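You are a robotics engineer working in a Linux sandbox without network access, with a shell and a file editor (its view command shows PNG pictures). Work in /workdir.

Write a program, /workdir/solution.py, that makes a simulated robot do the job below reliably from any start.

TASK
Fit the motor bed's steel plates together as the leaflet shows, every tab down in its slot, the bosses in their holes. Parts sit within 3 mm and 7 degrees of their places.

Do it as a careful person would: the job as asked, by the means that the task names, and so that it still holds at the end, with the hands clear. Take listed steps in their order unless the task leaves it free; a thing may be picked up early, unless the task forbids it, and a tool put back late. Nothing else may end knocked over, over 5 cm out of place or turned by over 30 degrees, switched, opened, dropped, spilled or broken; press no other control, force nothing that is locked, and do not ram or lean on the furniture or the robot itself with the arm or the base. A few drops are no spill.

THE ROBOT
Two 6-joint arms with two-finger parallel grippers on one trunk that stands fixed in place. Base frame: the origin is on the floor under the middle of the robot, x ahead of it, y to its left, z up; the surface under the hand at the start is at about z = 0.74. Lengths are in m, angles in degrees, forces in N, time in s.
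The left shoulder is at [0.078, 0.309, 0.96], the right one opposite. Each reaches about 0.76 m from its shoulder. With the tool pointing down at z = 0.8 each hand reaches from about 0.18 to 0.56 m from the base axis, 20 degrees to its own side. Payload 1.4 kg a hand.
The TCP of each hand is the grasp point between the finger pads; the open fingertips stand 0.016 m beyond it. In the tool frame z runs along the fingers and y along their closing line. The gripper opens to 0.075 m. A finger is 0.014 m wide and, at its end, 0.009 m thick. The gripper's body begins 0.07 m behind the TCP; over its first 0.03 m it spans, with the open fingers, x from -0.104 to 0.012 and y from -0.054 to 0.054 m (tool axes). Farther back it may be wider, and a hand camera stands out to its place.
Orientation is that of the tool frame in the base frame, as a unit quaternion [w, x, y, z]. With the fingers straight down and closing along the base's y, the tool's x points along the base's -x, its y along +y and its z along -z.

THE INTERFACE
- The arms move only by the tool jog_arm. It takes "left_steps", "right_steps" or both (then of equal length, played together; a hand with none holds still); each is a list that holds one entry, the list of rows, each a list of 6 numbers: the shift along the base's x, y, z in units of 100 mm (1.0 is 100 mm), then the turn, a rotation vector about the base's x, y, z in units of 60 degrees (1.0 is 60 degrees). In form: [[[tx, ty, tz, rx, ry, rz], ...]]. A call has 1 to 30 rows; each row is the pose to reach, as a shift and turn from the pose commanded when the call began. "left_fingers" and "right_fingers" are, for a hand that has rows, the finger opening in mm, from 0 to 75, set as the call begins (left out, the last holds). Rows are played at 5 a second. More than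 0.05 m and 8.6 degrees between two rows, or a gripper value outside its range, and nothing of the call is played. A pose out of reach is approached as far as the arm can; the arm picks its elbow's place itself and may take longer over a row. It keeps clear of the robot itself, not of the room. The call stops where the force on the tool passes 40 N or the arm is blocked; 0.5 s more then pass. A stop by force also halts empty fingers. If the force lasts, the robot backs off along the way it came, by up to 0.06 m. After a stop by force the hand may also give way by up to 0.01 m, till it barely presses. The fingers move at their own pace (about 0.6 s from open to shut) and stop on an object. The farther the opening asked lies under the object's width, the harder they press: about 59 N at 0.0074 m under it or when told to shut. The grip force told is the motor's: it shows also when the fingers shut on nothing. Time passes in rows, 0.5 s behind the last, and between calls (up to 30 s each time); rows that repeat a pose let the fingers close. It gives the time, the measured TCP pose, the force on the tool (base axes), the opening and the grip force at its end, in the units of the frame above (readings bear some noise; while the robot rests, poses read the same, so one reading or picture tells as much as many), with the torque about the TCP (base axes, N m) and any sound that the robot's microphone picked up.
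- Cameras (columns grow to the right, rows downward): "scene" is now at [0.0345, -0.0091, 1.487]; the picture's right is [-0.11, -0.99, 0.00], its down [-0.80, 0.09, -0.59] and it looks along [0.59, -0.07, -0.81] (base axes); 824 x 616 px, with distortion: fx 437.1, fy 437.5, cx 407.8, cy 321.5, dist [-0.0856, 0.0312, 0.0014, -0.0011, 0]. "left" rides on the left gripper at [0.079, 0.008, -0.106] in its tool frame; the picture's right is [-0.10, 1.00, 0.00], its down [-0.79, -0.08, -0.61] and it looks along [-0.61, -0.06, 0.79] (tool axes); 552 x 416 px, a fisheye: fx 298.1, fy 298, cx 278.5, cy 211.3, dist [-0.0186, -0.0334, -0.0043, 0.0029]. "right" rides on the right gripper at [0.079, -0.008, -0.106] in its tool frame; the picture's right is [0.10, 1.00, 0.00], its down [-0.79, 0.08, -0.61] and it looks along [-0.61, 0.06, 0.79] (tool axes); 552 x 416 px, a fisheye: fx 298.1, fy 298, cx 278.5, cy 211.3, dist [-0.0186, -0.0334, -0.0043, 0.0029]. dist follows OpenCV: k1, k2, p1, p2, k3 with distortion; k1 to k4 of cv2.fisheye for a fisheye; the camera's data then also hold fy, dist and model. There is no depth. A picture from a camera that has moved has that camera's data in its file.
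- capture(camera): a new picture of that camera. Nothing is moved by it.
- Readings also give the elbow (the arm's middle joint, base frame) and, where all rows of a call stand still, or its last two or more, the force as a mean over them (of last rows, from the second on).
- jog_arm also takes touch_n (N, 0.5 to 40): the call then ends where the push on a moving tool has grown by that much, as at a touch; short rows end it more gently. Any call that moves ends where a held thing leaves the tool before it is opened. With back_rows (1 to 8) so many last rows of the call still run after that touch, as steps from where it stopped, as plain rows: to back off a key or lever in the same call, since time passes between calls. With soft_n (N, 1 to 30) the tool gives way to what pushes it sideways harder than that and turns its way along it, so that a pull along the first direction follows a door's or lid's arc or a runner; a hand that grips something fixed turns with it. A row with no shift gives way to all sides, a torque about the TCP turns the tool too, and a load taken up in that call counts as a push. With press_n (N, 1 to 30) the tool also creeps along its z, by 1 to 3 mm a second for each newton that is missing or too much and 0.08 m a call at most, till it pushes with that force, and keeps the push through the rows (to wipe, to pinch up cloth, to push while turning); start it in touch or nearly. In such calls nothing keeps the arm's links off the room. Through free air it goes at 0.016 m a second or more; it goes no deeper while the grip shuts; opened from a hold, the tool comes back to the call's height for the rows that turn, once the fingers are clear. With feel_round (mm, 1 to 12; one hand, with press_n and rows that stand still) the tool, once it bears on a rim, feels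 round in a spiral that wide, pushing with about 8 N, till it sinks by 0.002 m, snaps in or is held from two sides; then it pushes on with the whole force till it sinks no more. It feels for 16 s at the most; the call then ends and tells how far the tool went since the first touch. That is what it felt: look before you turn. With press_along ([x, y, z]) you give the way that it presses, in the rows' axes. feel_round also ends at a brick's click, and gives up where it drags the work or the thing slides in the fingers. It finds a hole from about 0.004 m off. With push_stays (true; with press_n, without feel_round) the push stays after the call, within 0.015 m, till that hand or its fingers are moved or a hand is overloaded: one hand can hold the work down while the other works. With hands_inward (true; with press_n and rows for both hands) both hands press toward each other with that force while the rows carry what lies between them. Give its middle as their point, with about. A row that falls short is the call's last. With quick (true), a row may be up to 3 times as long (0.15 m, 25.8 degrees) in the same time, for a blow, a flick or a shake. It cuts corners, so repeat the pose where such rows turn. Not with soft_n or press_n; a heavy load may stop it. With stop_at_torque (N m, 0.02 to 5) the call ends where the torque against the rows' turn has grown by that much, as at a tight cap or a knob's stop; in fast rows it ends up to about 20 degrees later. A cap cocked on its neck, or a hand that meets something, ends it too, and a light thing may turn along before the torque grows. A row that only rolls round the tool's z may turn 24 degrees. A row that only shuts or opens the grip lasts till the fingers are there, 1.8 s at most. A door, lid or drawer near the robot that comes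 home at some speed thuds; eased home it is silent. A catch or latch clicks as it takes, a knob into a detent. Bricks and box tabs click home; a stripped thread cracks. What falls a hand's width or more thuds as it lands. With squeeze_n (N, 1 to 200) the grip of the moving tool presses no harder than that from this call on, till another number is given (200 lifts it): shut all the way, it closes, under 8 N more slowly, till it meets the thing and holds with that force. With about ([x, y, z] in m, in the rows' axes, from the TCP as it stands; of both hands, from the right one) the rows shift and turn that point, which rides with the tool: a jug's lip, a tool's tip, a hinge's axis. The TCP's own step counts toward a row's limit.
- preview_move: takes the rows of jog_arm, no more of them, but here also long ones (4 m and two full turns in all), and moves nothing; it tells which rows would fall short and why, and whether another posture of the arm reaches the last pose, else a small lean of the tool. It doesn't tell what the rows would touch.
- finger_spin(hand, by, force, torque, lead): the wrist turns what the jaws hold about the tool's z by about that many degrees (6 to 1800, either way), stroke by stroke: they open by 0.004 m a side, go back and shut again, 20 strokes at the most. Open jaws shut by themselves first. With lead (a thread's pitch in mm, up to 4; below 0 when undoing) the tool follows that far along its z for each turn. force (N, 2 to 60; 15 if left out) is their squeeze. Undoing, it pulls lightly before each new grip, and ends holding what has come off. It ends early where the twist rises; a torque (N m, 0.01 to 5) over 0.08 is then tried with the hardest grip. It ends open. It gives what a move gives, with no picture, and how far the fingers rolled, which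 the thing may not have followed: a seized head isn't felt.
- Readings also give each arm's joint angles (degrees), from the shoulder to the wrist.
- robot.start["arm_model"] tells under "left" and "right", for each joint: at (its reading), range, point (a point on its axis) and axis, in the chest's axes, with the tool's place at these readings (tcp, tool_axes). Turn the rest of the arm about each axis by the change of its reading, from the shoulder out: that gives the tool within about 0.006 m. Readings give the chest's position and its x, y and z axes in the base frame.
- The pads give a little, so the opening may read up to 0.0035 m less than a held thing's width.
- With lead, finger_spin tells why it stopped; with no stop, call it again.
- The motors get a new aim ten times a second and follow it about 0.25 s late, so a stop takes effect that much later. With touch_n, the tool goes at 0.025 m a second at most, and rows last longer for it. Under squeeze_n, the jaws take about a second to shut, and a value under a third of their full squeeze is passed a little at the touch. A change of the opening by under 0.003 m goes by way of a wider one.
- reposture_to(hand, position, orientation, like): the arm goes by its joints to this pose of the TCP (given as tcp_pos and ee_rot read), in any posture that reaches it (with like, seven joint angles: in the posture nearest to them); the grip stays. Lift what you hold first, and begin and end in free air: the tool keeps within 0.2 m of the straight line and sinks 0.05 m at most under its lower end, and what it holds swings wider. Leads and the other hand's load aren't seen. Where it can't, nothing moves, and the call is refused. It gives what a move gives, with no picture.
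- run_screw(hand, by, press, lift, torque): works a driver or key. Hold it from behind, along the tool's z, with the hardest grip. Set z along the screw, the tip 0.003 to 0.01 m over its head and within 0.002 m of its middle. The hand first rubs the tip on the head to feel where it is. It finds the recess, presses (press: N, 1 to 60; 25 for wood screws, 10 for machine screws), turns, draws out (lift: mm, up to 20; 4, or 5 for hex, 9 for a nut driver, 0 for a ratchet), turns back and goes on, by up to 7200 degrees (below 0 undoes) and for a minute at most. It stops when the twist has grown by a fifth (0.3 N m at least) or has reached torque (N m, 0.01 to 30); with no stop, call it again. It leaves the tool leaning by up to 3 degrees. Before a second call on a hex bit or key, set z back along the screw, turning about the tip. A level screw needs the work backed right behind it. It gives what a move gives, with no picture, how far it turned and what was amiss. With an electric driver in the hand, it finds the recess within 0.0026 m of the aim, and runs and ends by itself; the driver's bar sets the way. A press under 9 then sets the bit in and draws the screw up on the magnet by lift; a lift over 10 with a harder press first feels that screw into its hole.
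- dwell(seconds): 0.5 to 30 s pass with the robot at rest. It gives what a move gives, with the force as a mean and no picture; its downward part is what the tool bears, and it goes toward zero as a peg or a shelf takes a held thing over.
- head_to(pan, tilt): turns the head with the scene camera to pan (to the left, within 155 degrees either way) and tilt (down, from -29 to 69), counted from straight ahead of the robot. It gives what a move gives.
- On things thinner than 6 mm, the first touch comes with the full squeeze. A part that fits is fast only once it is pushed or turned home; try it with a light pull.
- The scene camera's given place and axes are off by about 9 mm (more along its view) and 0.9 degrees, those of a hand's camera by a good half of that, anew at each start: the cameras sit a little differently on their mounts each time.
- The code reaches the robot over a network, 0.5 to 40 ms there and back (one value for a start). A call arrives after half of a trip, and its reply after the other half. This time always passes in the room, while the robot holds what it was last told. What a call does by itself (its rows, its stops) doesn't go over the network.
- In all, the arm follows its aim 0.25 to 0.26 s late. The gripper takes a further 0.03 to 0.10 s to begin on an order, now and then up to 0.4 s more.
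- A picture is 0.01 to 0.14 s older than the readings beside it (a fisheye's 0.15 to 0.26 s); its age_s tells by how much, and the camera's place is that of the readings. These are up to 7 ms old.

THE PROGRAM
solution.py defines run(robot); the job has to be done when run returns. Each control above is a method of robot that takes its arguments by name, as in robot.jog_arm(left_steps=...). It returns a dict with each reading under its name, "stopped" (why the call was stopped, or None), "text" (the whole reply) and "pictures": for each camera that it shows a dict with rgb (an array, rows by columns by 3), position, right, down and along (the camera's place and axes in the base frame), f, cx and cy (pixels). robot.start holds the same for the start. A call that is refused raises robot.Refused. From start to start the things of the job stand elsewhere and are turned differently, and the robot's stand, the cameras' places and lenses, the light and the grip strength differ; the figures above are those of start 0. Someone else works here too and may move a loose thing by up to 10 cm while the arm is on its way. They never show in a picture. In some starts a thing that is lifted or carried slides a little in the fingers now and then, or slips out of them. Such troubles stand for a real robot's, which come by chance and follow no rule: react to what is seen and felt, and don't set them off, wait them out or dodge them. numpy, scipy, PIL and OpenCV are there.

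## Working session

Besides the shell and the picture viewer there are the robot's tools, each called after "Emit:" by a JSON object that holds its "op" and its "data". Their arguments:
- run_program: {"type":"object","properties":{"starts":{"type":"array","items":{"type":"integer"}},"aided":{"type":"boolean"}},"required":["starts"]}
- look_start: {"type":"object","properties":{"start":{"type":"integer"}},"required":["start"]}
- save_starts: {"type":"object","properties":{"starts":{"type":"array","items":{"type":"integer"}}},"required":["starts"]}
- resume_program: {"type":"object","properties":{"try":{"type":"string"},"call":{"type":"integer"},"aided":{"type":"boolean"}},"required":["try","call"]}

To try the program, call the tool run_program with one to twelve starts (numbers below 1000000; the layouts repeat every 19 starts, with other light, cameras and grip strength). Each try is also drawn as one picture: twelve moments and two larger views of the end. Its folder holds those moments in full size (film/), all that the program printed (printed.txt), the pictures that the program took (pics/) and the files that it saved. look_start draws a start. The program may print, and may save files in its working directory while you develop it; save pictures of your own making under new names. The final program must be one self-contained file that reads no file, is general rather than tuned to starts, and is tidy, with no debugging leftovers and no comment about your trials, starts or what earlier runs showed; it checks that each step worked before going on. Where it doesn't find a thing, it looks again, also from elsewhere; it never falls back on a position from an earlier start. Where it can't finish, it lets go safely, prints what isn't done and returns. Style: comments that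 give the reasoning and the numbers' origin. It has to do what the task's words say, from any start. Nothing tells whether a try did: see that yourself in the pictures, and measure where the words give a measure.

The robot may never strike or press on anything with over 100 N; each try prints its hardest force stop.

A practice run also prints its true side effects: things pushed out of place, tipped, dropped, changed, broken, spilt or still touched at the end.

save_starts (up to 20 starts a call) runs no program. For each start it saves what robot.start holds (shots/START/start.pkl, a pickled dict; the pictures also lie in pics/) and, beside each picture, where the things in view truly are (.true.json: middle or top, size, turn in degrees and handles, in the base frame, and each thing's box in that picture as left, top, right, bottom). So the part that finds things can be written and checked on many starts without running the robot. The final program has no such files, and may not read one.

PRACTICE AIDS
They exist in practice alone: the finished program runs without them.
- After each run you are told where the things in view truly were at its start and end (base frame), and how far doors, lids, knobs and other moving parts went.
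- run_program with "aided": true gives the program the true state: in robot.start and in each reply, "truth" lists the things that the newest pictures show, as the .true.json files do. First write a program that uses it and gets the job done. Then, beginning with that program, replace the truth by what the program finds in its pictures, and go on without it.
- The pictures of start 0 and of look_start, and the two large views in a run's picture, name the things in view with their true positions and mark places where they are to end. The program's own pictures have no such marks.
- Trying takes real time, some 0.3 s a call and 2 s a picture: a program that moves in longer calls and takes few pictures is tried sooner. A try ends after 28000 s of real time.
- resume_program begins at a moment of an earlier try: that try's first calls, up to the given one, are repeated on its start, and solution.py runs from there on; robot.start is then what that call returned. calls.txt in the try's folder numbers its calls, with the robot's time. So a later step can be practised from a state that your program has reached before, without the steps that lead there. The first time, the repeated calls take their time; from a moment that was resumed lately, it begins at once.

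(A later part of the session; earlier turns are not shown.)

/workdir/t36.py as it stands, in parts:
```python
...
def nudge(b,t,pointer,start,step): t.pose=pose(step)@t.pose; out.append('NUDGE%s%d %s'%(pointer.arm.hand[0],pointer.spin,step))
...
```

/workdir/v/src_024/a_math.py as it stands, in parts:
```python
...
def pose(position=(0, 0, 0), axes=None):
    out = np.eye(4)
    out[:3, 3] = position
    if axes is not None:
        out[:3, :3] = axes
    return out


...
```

```bash
cd /workdir && ls && wc -l src/*.py && cat t36.py
```

```text
a2.py
build.py
dev.py
e1.py
e2.py
e3.py
e4.py
e5.py
e6.py
e7.py
e8.py
e9.py
ed.py
lg.py
mont.py
pics
rec.py
rect.py
runs
shots
solution.py
src
start0
t1.py
t10.py
t11.py
t12.py
t13.py
t14.py
t15.py
t16.py
t17.py
t18.py
t19.py
t2.py
t20.py
t21.py
t22.py
t23.py
t24.py
t25.py
t26.py
t27.py
t28.py
t29.py
t3.py
t30.py
t31.py
t32.py
t33.py
t34.py
t35.py
t36.py
t37.py
t38.py
t39.py
t4.py
t40.py
t41.py
t42.py
t43.py
t44.py
t45.py
t46.py
t47.py
t48.py
t49.py
t5.py
t50.py
t51.py
t52.py
t53.py
t54.py
t55.py
t56.py
t57.py
t58.py
t6.py
t7.py
t8.py
t9.py
tr.sh
v
xbase.py
xkin.py
xkin2.py
   117 src/a_math.py
   233 src/b_shapes.py
   358 src/c_vision.py
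   187 src/d_arm_model.py
   183 src/e_arm.py
   225 src/f_bench.py
   210 src/g_survey.py
   132 src/gg_search.py
   351 src/h_plan.py
   109 src/i_handle.py
   221 src/ii_drag.py
   231 src/j_fit.py
   160 src/k_run.py
  2717 total
# dry run of the whole job's planning: take/put_down/drag/set_in just teleport
exec(open('t30.py').read().split('if __name__')[0])
def d(p): return '%s%s%d:%.0f'%(p.thing.shape.name[-4].upper(),p.arm.hand[0],-round(np.arctan2(p.grip.tool[0,2],-p.grip.tool[2,2])/DEG),p.cost)
def take(b,p):
    p.thing.pose=p.start; p.arm.held=p.thing; p.arm.grip=inverse(p.grip.tool); p.thing.tried.append((p.arm.hand,p.grip.tool))
    if p.thing.shape not in PLATES or p.cost>4: out.append(d(p))
def put_down(b,arm,goal): t=arm.held; t.pose=goal; arm.held=None; out[-1]+='>%.2f,%.2f%s'%(*goal[:2,3],'L'*int(lying(t)))
def set_in(b,arm,home):
    t=arm.held; t.pose=home; arm.held=None; assert accept(b,t,home)
    if len(b.fitted) in (1,8): out.append('|')
def drag(b,t,pointer,path): t.pose=trailing(path[:11][-1]); out.append('DRAG%s%d/%d'%(pointer.arm.hand[0],pointer.spin,len(path)))
def nudge(b,t,pointer,start,step): t.pose=pose(step)@t.pose; out.append('NUDGE%s%d %s'%(pointer.arm.hand[0],pointer.spin,step))
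for s in map(int,sys.argv[1:]):
    b=fake_bench(s); t0=time.process_time(); out=[]
    try:
        for n in range(40):
            if open_places(b): next_step(b)
    except Trouble as e: out.append('FAIL %s %s'%(e,[(t.middle.round(2),int(lying(t))) for t in b.loose]))
    print(s,*out,'%.0fs'%(time.process_time()-t0),flush=True)
```

```bash
cd /workdir && cat src/ii_drag.py src/k_run.py
```

```text
# --------------------------------------------------------------------------------------
# Far out the fingers can only point away from the shoulder, so a rail that lies crosswise there cannot be
# gripped; nor can one that leans on something. It is drawn into the open with the shut fingertips in its end slot.
# --------------------------------------------------------------------------------------

SLOT = 75 * MM                    # from the rail's middle
TRAIL = 0.15                      # the rail follows like a trailer with its axle about this far behind the fingertips
STRIDE = 15 * MM


class Pointer:
    """Poses of a hand with its lowest fingertip on a point. The hand is spun, to keep its camera off the bench.

    Spun by 90 degrees and wide open, the lower finger is almost as low as the gripper's body, and reaches farthest.
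    """

    def __init__(self, arm, spin, obstacles, near, steepest=-15, swing=0):
        self.arm, self.spin, self.swing, self.obstacles, self.known = arm, spin, swing, obstacles, {}
        self.opening, flattest = (WIDE, -84) if abs(spin) == 90 else (0, -66)
        self.corner = np.array([0 if self.opening else 7 * MM, -np.sign(spin) * (9 * MM + self.opening / 2), 16 * MM])
        # For each reach, the pitch is as steep as the joints allow.
        reaches, pitches = np.arange(0.3, 0.8, 0.003), np.arange(steepest, flattest, -1)
        outward = unit((near - SHOULDER[arm.hand]) * [1, 1, 0])
        tools = np.array([[self.tool(near, pitch) for pitch in pitches]] * len(reaches))
        tools[..., :3, 3] += (reaches - (near - SHOULDER[arm.hand]) @ outward)[:, None, None] * outward
        able = leeway(arm.rough_angles(tools)) > np.interp(reaches, (0.66, 0.76 if self.opening else 0.73), (12, 0.5))[:, None]
        self.reaches, self.pitches = reaches[able.any(1)], pitches[able.argmax(1)[able.any(1)]]

    def tool(self, point, pitch=None):
        way = (point - SHOULDER[self.arm.hand])[:2]
        pitch = np.interp(np.linalg.norm(way), self.reaches, self.pitches) if pitch is None else pitch
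        axes = tool_axes(heading(way) + self.swing, pitch) @ rotation(EZ * self.spin * DEG)
        return pose(point - axes @ self.corner, axes)

    def fits(self, point):
        reach = np.linalg.norm((point - SHOULDER[self.arm.hand])[:2])
        return (len(self.reaches) > 0 and self.reaches[0] < reach < self.reaches[-1]
                and self.obstacles.clearance(hand_things(self.tool(point), self.opening), 4 * MM) >= 4 * MM)

    def can(self, spot):
        """Whether the hand has room with its tip on a rail there, to the nearest centimetre."""
        key = (round(spot[0], 2), round(spot[1], 2))
            self.known[key] = self.fits(np.r_[key, TABLE + 7 * MM])


def floor_plan(bench, without):
    """A function that tells how far spots on the bench are from anything that stands on it."""
    cell, (corner, far) = 2 * MM, bench.region
    taken = np.ones(np.ceil((far - corner) / cell).astype(int), np.uint8)
    taken[round((bench.edge - corner[0]) / cell):-2, 2:-2] = 0
    for thing in bench.things:
        for prism in thing.shape.prisms if thing is not without else ():
            corners = np.array([(*point, z) for point in prism.loops[0] for z in (prism.low, prism.high)]) @ prism.axes
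            cv2.fillConvexPoly(taken, cv2.convexHull(np.rint((apply(thing.pose, corners)[:, 1::-1] - corner[::-1]) / cell).astype(np.int32)), 1)
    room = cell * (cv2.distanceTransform(1 - taken, cv2.DIST_L2, 5) - cv2.distanceTransform(taken, cv2.DIST_L2, 5))

    def look_up(spots):
        at = np.clip(np.rint((spots - corner) / cell).astype(int), 0, np.array(room.shape) - 1)
        return room[at[..., 0], at[..., 1]]
    return look_up


def trailing(state):
    """The rail's pose from the slot's place and the rail's direction."""
    return shift(*(state[:2] + SLOT * state[2:]), TABLE + 3.5 * MM) @ turn(EZ, heading(state[2:]))


def drag_path(bench, rail, place, pointer, start, room, longest):
    """The shortest way for the slot, stride by stride, to where the rail can be taken for its place."""
    strides = STRIDE * np.array([(np.cos(a), np.sin(a)) for a in np.arange(16) * np.pi / 8])
    stations = np.linspace(SLOT - 84 * MM, SLOT + 84 * MM, 17)[:, None]

    def crowding(states):         # the rail is 17 mm to each side, and is to pass things by 6 mm
        return np.maximum(23 * MM - room(states[:, None, :2] + stations * states[:, None, 2:]), 0).sum(1)
    paths, costs, seen = start[None, None], np.zeros(1), set()
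    least = crowding(paths[:, -1])
    for _ in range(longest):
        last = np.repeat(paths[:, -1], len(strides), 0)
        parent, moves = np.repeat(np.arange(len(paths)), len(strides)), np.tile(strides, (len(paths), 1))
        states = np.c_[last[:, :2] + moves, unit(TRAIL * last[:, 2:] - moves)]
        crowd = crowding(states)
        bend = np.linalg.norm(moves - (paths[:, -1, :2] - paths[:, -2, :2])[parent], axis=1) if paths.shape[1] > 1 else 0
        total = costs[parent] + crowd + bend ** 2 / STRIDE
        # It is pulled or swung but not pushed, and never gets more crowded than it has been.
        fine = (crowd < 1.1 * least[parent] + 3 * MM) & (np.sum(moves * last[:, 2:], 1) < 0.25 * STRIDE) & (room(states[:, :2]) > 4 * MM)
        cells, kept = np.rint(states / [0.012, 0.012, 0.12, 0.12]).astype(int).tolist(), []
        for i in np.flatnonzero(fine)[np.argsort(total[fine])]:
            if tuple(cells[i]) not in seen and pointer.can(states[i]):
                seen.add(tuple(cells[i]))
                kept.append(i)
        if not kept:
            return None
        paths = np.concatenate([paths[parent[kept]], states[kept, None]], 1)
        costs, least, states = total[kept], np.minimum(least[parent], crowd)[kept], states[kept]
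        # The hands reach 0.49 m when pointing down, and up to 0.19 m more along the rail when it points their way.
        middles = states[:, :2] + SLOT * states[:, 2:]
        ways = [middles - shoulder[:2] for shoulder in SHOULDER.values()]
        spare = np.max([0.47 + 0.17 * np.abs(np.sum(unit(way) * states[:, 2:], 1)) - np.linalg.norm(way, axis=1) for way in ways], 0)
        ready = np.flatnonzero((spare > 0) & (crowd[kept] == 0) & (room(middles) > 38 * MM))
        if len(ready):
            best = ready[np.argmin(costs[ready] - np.minimum(spare[ready], 0.03))]
            plan = plan_fitting(bench, rail, place, trailing(states[best]))
            if plan and plan.cost < 14:
                return paths[best]
    return None


def plan_drag(bench, rail, place):
    """The hand and the way for its tip; None if there is none."""
    room, obstacles, best = floor_plan(bench, rail), around(bench, rail), None
    for arm, spin in itertools.product(bench.arms.values(), both_ways(45)):
        pointer = Pointer(arm, spin, obstacles, np.r_[rail.middle[:2], TABLE + 7 * MM])
        for end in (1, -1):
            along = end * unit(rail.pose[:2, 0])
            start = np.r_[rail.pose[:2, 3] - SLOT * along, along]
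            if room(start[:2]) > 4 * MM and pointer.can(start):
                path = drag_path(bench, rail, place, pointer, start, room, len(best[1]) - 2 if best else 50)
                best = best if path is None else (pointer, path)
    return best


def draw_along(pointer, points, force):
    """Come down on the first point, bear on it with this force and go through the others."""
    arm, start = pointer.arm, pointer.tool(points[0])
    arm.glide(shift(z=12 * MM) @ start, 6 * MM)
    arm.learn_lag(0.5)
    arm.glide(shift(z=3 * MM) @ start, 3 * MM)
    trace('  over', difference(arm.tool, start) * UNITS)  #DEV
    fine = [points[0]] * 4 + [a + (b - a) * t for a, b in zip(points, points[1:]) for t in (0.5, 1)] + [points[-1]] * 4
    # The soft arm would trail behind, so it leans the way that it goes with about what the friction takes.
    ways = [unit(b - a) for a, b in zip(fine[:1] + fine, fine)]
    pushes = [force * (0.1 * sum(ways[max(i - 3, 0):i + 1]) - EZ * min(1, (i + 1) / 4)) for i in range(len(fine))]
    arm.follow([arm.angles_for(pointer.tool(point)) for point in fine], [(push, pointer.corner) for push in pushes])
    reached = apply(arm.tool, pointer.corner)
    trace('  drawn', (points[-1] - points[0]) / MM, 'miss', (reached - points[-1]) / MM, np.array(arm.link.reading[arm.hand + '_ft_force']))  #DEV
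    arm.follow([arm.angles] * 3, [(pushes[-1] * share, pointer.corner) for share in (0.5, 0, 0)])
    arm.glide(shift(z=45 * MM) @ arm.tool, 6 * MM)
    return reached


def point_at(bench, pointer, thing, point):
    """Bring the fingertip over a point of a part and look at the part; the point, as it is then seen to lie."""
    arm, local = pointer.arm, apply(inverse(thing.pose), point)
    bench.park(bench.arms[other(arm.hand)])
    bench.travel(arm, arm.angles_for(shift(z=45 * MM) @ pointer.tool(point)), fingers=pointer.opening)
    if check_on(bench, arm, thing) > 15 * MM:
        raise Trouble(f"the {thing.shape.name} is not quite where it was")
    thing.likely = [thing.pose]
    return apply(thing.pose, local)


def drag(bench, rail, pointer, path):
    """One stroke of up to 15 cm; then the rail is looked at again."""
    path = path[:11]
    trace('DRAG', pointer.arm.hand, pointer.spin, path[0] * 1000, path[-1] * 1000)  #DEV
    slot = np.array([-SLOT * np.sign(rail.pose[:2, 0] @ path[0, 2:]), 0, 0])
    start = point_at(bench, pointer, rail, apply(rail.pose, slot) + 3.5 * MM * EZ)
    reached = draw_along(pointer, [start] + [np.r_[state[:2], TABLE + 7 * MM] for state in path[1:]], 8)
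    rail.pose = trailing(np.r_[reached[:2], path[-1, 2:]])
    check_on(bench, pointer.arm, rail, 30 * MM, range(-24, 25, 4))


class Stroke:
    """A fingertip comes down at `start` with `force` (N) and goes straight along `way`; after `idle` the part moves too."""

    def __init__(self, cost, pointer, start, way, force, idle=0.0, length=0.0):
        self.cost, self.pointer, self.start, self.way, self.force, self.idle, self.length = cost, pointer, start, way, force, idle, length


def strokes(bench, thing, obstacles):
    """A flat part is drawn by its top. So can a boss be, but it tips over; it stays up if pushed low with a finger's side."""
    ways = [np.array([np.cos(a), np.sin(a), 0]) for a in np.arange(12) * np.pi / 6]
    for arm, side in itertools.product(bench.arms.values(), (1, -1)):
        if thing.shape is BOSS:
            foot, top = (np.r_[thing.middle[:2], z] for z in (thing.probes[:, 2].min() + 5 * MM, thing.probes[:, 2].max()))
            for swing in (0, 12, 24, 36):
                pointer = Pointer(arm, 90 * side, obstacles, foot, -56, swing * side)
                way, _, ahead = pointer.tool(foot, -89.9)[:3, :3].T
                yield Stroke(0, pointer, foot + (ahead * 8 - way * 28) * MM, way, 3, 10 * MM)
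            pointer = Pointer(arm, 90 * side, obstacles, top, -76)
            yield from (Stroke(6, pointer, top - way * 6 * MM, way, 5) for way in ways)
        elif abs(thing.pose[2, 2 if thing.shape is RAIL else 1]) > 0.7:
            for spin in (45, 90):
                pointer = Pointer(arm, spin * side, obstacles, thing.middle + 3 * MM * EZ)
                yield from (Stroke(spin / 90, pointer, thing.middle + 3 * MM * EZ, way, 10) for way in ways)


def plan_nudge(bench, thing):
    """The best short stroke after which the part can be gripped; None if there is none."""
    shape, obstacles, best = thing.shape, around(bench, thing), Stroke(16, None, None, None, 0)

    @functools.lru_cache(maxsize=None)
    def pick_cost(*step):
        picks = any_picks(bench, Thing(shape, pose(step) @ thing.pose), obstacles)
        return picks[0].cost if picks else np.inf
    for stroke in sorted(strokes(bench, thing, obstacles), key=lambda stroke: stroke.cost):
        for centimetres in range(12):
            length = centimetres * 10 * MM
            step, cost = stroke.way * max(length - stroke.idle, 0), stroke.cost + 30 * length
            there = Thing(shape, pose(step) @ thing.pose)
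            if cost > best.cost or not stroke.pointer.fits(stroke.start + stroke.way * length) or length > stroke.idle and (
                    there.overlaps(obstacles.things) or there.probes[:, 0].min() < min(bench.edge, thing.probes[:, 0].min())):
                break
            if centimetres in (5, 8, 11):     # it is to do also if the part stops a little short
                cost += max(pick_cost(*step), pick_cost(*(0.8 * step)))
                if cost < best.cost:
                    best = Stroke(cost, stroke.pointer, stroke.start, stroke.way, stroke.force, stroke.idle, length)
    return best if best.pointer else None


def nudge(bench, thing, stroke):
    pointer = stroke.pointer
    trace('NUDGE', thing.shape.name, pointer.arm.hand, pointer.spin, pointer.swing, stroke.start, stroke.way * stroke.length, stroke.force)  #DEV
    start = point_at(bench, pointer, thing, stroke.start)
    reached = draw_along(pointer, [start + stroke.way * length for length in np.linspace(0, stroke.length, 11)], stroke.force)
    thing.pose, thing.balks = shift(*(reached - start - stroke.way * stroke.idle)[:2]) @ thing.pose, 0
    check_on(bench, pointer.arm, thing, 30 * MM, (0,) if thing.shape is BOSS else range(-24, 25, 4))


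# --------------------------------------------------------------------------------------
# The job. Each step is chosen from how things stand, so that after any trouble the work simply goes on.
# --------------------------------------------------------------------------------------

def place_for(bench, thing):
    return next(place for place in open_places(bench) if place.shape is thing.shape)


def on_the_work(bench, thing):
    points = apply(inverse(bench.sole.pose), thing.probes)
    return np.any(np.all(np.abs(points[:, :2]) < SOLE.box[1, :2], 1) & (points[:, 2] > -2 * MM))


def lift_over(bench, thing, picks):
    """Lay a part where it can be taken for its place, or pass it to the other hand; whether there was a way to."""
    plan = plan_laying(bench, picks, place_for(bench, thing)) if picks else None
    passing = plan_passing(bench, picks) if picks and not plan and thing.shape in PLATES else None
    if (plan or passing) and not bench.holder(thing):
        take(bench, plan or passing[0])
    if plan:
        put_down(bench, plan.arm, plan.goal)
    elif passing:
        hand_over(bench, *passing)
    return bool(plan or passing)


def slide_over(bench, thing):
    way = plan_drag(bench, thing, place_for(bench, thing)) if thing.shape is RAIL else None
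    stroke = None if way else plan_nudge(bench, thing)
    if way:
        drag(bench, thing, *way)
    elif stroke:
        nudge(bench, thing, stroke)
    return bool(way or stroke)


def move_over(bench, thing, first=True):
    """Bring a part to a better spot or lie, or first one that hinders that; whether there was a way to."""
    thing.moves += 1
    picks = any_picks(bench, thing, around(bench, thing))
    if picks and picks[0].cost + 4 * thing.balks < 12:
        return lift_over(bench, thing, picks) or slide_over(bench, thing)
    return (first and any(move_over(bench, part, False) for part in hindrances(bench, thing))
            or slide_over(bench, thing) or lift_over(bench, thing, picks))


def lay_down(bench, arm):
    if arm.held.balks > 4 or not lift_over(bench, arm.held, [as_held(arm)]):
        plan = plan_parting(bench, arm)
        if plan is None:
            raise Trouble(f"there is nowhere to lay the {arm.held.shape.name}")
        put_down(bench, arm, plan.goal)


def carry_on(bench, arm):
    """With a part still in the hand: fit it if it is its turn and the grip allows, else lay it down."""
    place, thing, plan = open_places(bench)[0], arm.held, None
    thing.balks += 1
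    if thing.shape is place.shape and thing.balks < 3 and not any(on_the_work(bench, part) for part in bench.loose if part is not thing):
        plan = plan_move([as_held(arm)], place.pose, around(bench, thing), ENTRY[place.shape] + 30 * MM)
    return set_in(bench, arm, plan.goal) if plan else lay_down(bench, arm)


def look_ahead(bench):
    """The ribs will stand in the way of some parts that can be reached now; whether one such was moved."""
    for thing in bench.loose:
        if thing.shape not in PLATES and thing.moves < 6:
            plan = plan_fitting(bench, thing, place_for(bench, thing))
            if (plan is None or plan.cost > 12 + 2 * thing.moves) and move_over(bench, thing):
                return True
            thing.moves = 6
    return False


def make_room(bench, parts):
    """For parts that cannot be got at: move a neighbour, or take the last part off the work again."""
    beside = [thing for thing in bench.loose if thing not in parts and thing.moves < 9
              and any(thing.nearest(part.probes, 0.04) < (0.04 if part.shape in PLATES or thing.shape not in PLATES else 0.02) for part in parts)]
    if any(move_over(bench, thing) for thing in beside):
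        return True
    if parts[0].balks > 1 and bench.fitted and on_the_work(bench, parts[0]):
        thing = bench.fitted.pop()
        thing.home = None
        bench.loose.append(thing)
        return move_over(bench, thing)
    return False


def next_step(bench):
    for arm in bench.arms.values():
        if arm.held and not bench.missing:
            return carry_on(bench, arm)
    if bench.missing:
        return search(bench)
    place = open_places(bench)[0]
    wanted = [thing for thing in bench.loose if thing.shape is place.shape]
    if any(accept(bench, thing, place.pose) for thing in wanted):     # it slipped straight into its place
        return None
    in_the_way = sorted((thing for thing in bench.loose if on_the_work(bench, thing)), key=lambda thing: -thing.middle[2])
    if len(in_the_way) > 1 or (in_the_way and in_the_way[0] not in wanted):
        wanted = in_the_way
    elif not bench.fitted and look_ahead(bench):
        return None
    else:
        wanted = in_the_way or wanted
        plan = cheapest(plan_fitting(bench, thing, place) for thing in wanted)
        if plan and plan.cost + 4 * plan.thing.balks > 20 and plan.thing.moves < 9 and move_over(bench, plan.thing):
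            return None
        if plan:
            take(bench, plan)
            return set_in(bench, plan.arm, plan.goal)
    if not any(move_over(bench, thing) for thing in wanted) and not make_room(bench, wanted):
        wanted[0].balks += 1
        raise Lost(wanted[0], "cannot be taken as it lies")
    return None


def attempt(bench, step):
    """Do one step from clear air; whether it went without trouble."""
    try:
        for arm in bench.arms.values():
            back_off(bench, arm)
        step(bench)
    except Trouble as trouble:
        note(trouble)
        trace('TROUBLE', trouble)  #DEV
        if isinstance(trouble, Lost) and not bench.holder(trouble.thing):
            lose(bench, trouble.thing)
        return False
    return True


def do_job(bench):
    steps, fewest = 0, len(open_places(bench))
    while open_places(bench) and steps < 70:          # steps since the work last got further; a trouble counts as four
        checkpoint(bench)  #DEV
        steps += 1 if attempt(bench, next_step) else 4
        if len(open_places(bench)) < fewest:
            steps, fewest = 0, len(open_places(bench))


def clear_hands(bench):
    for arm in bench.arms.values():
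        if arm.held:
            arm.held.balks += 3
            lay_down(bench, arm)
    bench.park(*bench.arms.values())


def run(robot):
    cv2.setNumThreads(1)
    bench = Bench(robot)
    surveyed = any(attempt(bench, survey) for _ in range(3))
    if surveyed:
        do_job(bench)
    any(attempt(bench, clear_hands) for _ in range(4))
    left = [place.shape.name for place in open_places(bench)] if surveyed else ["all parts"]
    note("Not fitted: " + ", ".join(left) if left else "All 14 parts are in their places.")
```

```bash
cd /workdir && cat e7.py t30.py | head -80; cat t51.py
```

```text
def run(robot):
    cv2.setNumThreads(1)
    robot=Recorder(robot); _T['r']=robot
    try:
        if robot.start['time']>1:
            path,n=open('/workdir/v/resume.txt').read().split(); _T['base']=int(n); open('base.txt','w').write(path+' '+n); b=restore('/workdir/runs/%s/cp%s.pkl'%(path,n),robot)
        else:
            b=Bench(robot); survey(b)
        if os.path.exists('/workdir/v/peek'): _T['peek']=b
        do_job(b); any(attempt(b,clear_hands) for _ in range(4)); trace('END',len(open_places(b)),'open')
    except BaseException:
        trace(traceback.format_exc()); print(traceback.format_exc(limit=-1,chain=False)[-300:])
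    finally: robot.save()
exec(open('dev.py').read())
def topmap(things,title,k=560):
    im=np.full((int(0.78*k),int(1.2*k),3),255,np.uint8)
    P=lambda p:np.c_[(0.6-p[:,1])*k,(0.95-p[:,0])*k]
    for h in HANDS:
        for r,c in ((0.55,(200,230,200)),(0.65,(200,200,240)),(0.75,(220,220,220))): cv2.circle(im,tuple(P(SHOULDER[h][None])[0].astype(int)),int(r*k),c,1,cv2.LINE_AA)
    for t in things:
        c={RAIL:(200,0,0),BOSS:(0,0,255),REST:(0,120,200),BLOCK:(0,120,200)}.get(t.shape,(90,90,90))
        p=apply(t.pose,t.shape.points)
        if t.shape is LEAFLET: p=p[p[:,2]<0.80]
        for q in P(p): cv2.circle(im,tuple(np.rint(q).astype(int)),0,c,-1)
        if t.shape in (RAIL,BOSS): cv2.putText(im,'%d/%d'%((t.middle[2]-TABLE)/MM,min(angle_between(t.pose[:3,2],EZ),180-angle_between(t.pose[:3,2],EZ)*(t.shape is RAIL))),tuple((P(t.middle[None])[0]+[8,-8]).astype(int)),0,0.4,(0,130,0),1,cv2.LINE_AA)
    cv2.putText(im,title,(5,20),0,0.7,(0,0,0),2); cv2.rectangle(im,(0,0),(im.shape[1]-1,im.shape[0]-1),(0,0,0)); return im
if __name__=='__main__':
  for name,L in (('a',[0,1,2,3,5,7]),('b',[9,11,13,15,16,18]),('c',[4,6,12,10,14,17])):
    ims=[topmap([Thing(SH[n],p) for n,p in pickle.load(open('v/all%d.pkl'%s,'rb'))],str(s)) for s in L]
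    cv2.imwrite('v/map%s.png'%name,np.vstack([np.hstack(ims[i:i+2]) for i in (0,2,4)]))
from dev import *
import dev
def cases():
    for run,nth,spot,K,region,V in pickle.load(open('v/bosscases.pkl','rb')):
        views=[]
        for pic,ps,us,an,bl in V:
            v=View(dict(pic,rgb=cv2.imdecode(pic['rgb'],1))); v.pose=ps; v.usable=cv2.imdecode(us,0); v.anchored=an; v.blockers=dev._unpack(bl,None,{}); views.append(v)
        yield run+' %d'%nth,[spot],[Thing(SH[n],p) for n,p in K],region,views
def layouts(L):
    for s in L:
        sole,views=survey_data(s); K=[Thing(SH[n],p) for n,p in pickle.load(open('/workdir/v/all%d.pkl'%s,'rb'))]
        wall=[t for t in K if t.shape is LEAFLET][0].pose[0,3]+0.04
        yield 'L%d'%s,[t['p'][:2] for t in truth_in(s,sole) if t['name']=='round boss'],[t for t in K if t.shape is not BOSS],np.array([(0.16,-0.66),(wall,0.66)]),views
if __name__=="__main__":
 for name,spots,known,region,views in (cases() if sys.argv[1]=='c' else layouts(map(int,sys.argv[1:]))):
    t0=time.time(); T=[];F=[]
    for spot in EdgeMap(views,region,known).spots(10):
        m,t=boss_at(views,spot,known)
        if t is None: continue
        (T if min(np.linalg.norm(t.middle[:2]-np.array(p)) for p in spots)<0.012 else F).append('%.2f/%d'%(m,np.degrees(np.arccos(np.clip(t.pose[2,2],-1,1)))))
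    print(name,'true',*T,'| false',*sorted(F)[::-1][:4],'%.0fs'%(time.time()-t0),flush=True)
```

```bash
cd /workdir && python3 - <<'E'
s=open('t36.py').read()
a=s.index('def nudge'); b=s.index('for s in map')
s=s[:a]+"def nudge(b,t,st): step=st.way*(st.length-st.idle); t.pose=pose(step)@t.pose; out.append('NUDGE%s%d f%d %s'%(st.pointer.arm.hand[0],st.pointer.spin,st.force,step.round(3)))\n"+s[b:]
open('t36.py','w').write(s)
E
(timeout 550 python3 t36.py 2 5 7 10 3 12 9 15 16 18 > v/d1.txt 2>&1 &) ; timeout 550 python3 t51.py c; sleep 100; cat v/d1.txt
```

```text
024_start45 1 true 0.66/53 0.48/54 0.48/174 0.41/57 0.40/53 0.39/84 | false 0.27/90 0.25/53 0.20/54 0.19/54 34s
024_start45 2 true 0.71/52 0.49/92 | false 0.45/57 0.41/52 0.40/90 0.38/91 40s
024_start43 1 true 0.65/51 0.66/51 0.51/84 0.65/51 | false 0.42/56 0.35/54 0.31/179 0.31/1 43s
024_start43 2 true 0.72/49 0.72/49 | false 0.39/90 0.38/89 0.38/86 0.35/89 39s
024_start40 1 true 0.63/48 0.47/3 0.63/48 0.63/48 0.57/52 0.63/48 | false 0.65/91 0.65/87 0.65/86 0.64/87 43s
024_start40 1 true 0.65/91 0.64/87 0.65/87 0.65/86 | false 0.63/48 0.63/48 0.63/48 0.63/48 48s
024_start48 1 true 0.53/90 0.46/4 0.47/5 0.44/54 | false 0.42/53 0.38/91 0.34/178 0.32/91 57s
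024_start48 2 true 0.48/86 0.43/53 0.45/49 0.41/52 | false 0.40/89 0.39/91 0.37/91 0.34/89 47s
2 Rr-50:5>0.46,-0.42 Rr-10:3>0.46,-0.51 NUDGEr-90 f5 [-0.05  0.    0.  ] NUDGEl-90 f3 [-0.03 -0.07 -0.  ] | | Rr-30:4 Rr-10:3 Br-30:1 Br-50:2 Br-50:2 Br-56:3 69s
5 Rr-40:5>0.51,-0.42 DRAGl-45/25 DRAGl-45/15 NUDGEr90 f5 [-0.03 -0.04  0.  ] | | Rr-50:5 Rl-50:8 Br-30:1 Br-40:2 Br-50:3 Bl-30:6 83s
7 Bl-40:1>0.45,-0.18 Rr-30:4>0.51,-0.48 DRAGl-45/20 DRAGl-45/10 NUDGEr90 f5 [-0.11  0.    0.  ] Bl74:3>0.42,0.48L | | Rl-40:4 Rr-20:3 Br-30:1 Bl-30:1 Br-50:2 Bl38:5 62s
10 Bl0:-0>0.48,0.24 Rr-40:4>0.45,-0.42 Rr0:4>0.39,-0.51 Br114:8>0.36,-0.15L | | Rr-10:3 Rr0:3 Br0:1 Bl-15:1 Br-30:1 Bl-72:8 58s
3 Rr0:4>0.44,-0.45 DRAGr45/5 | | Rr-10:3 Rl-10:3 Br0:1 Br-15:1 Br38:7 Br33:8 87s
```

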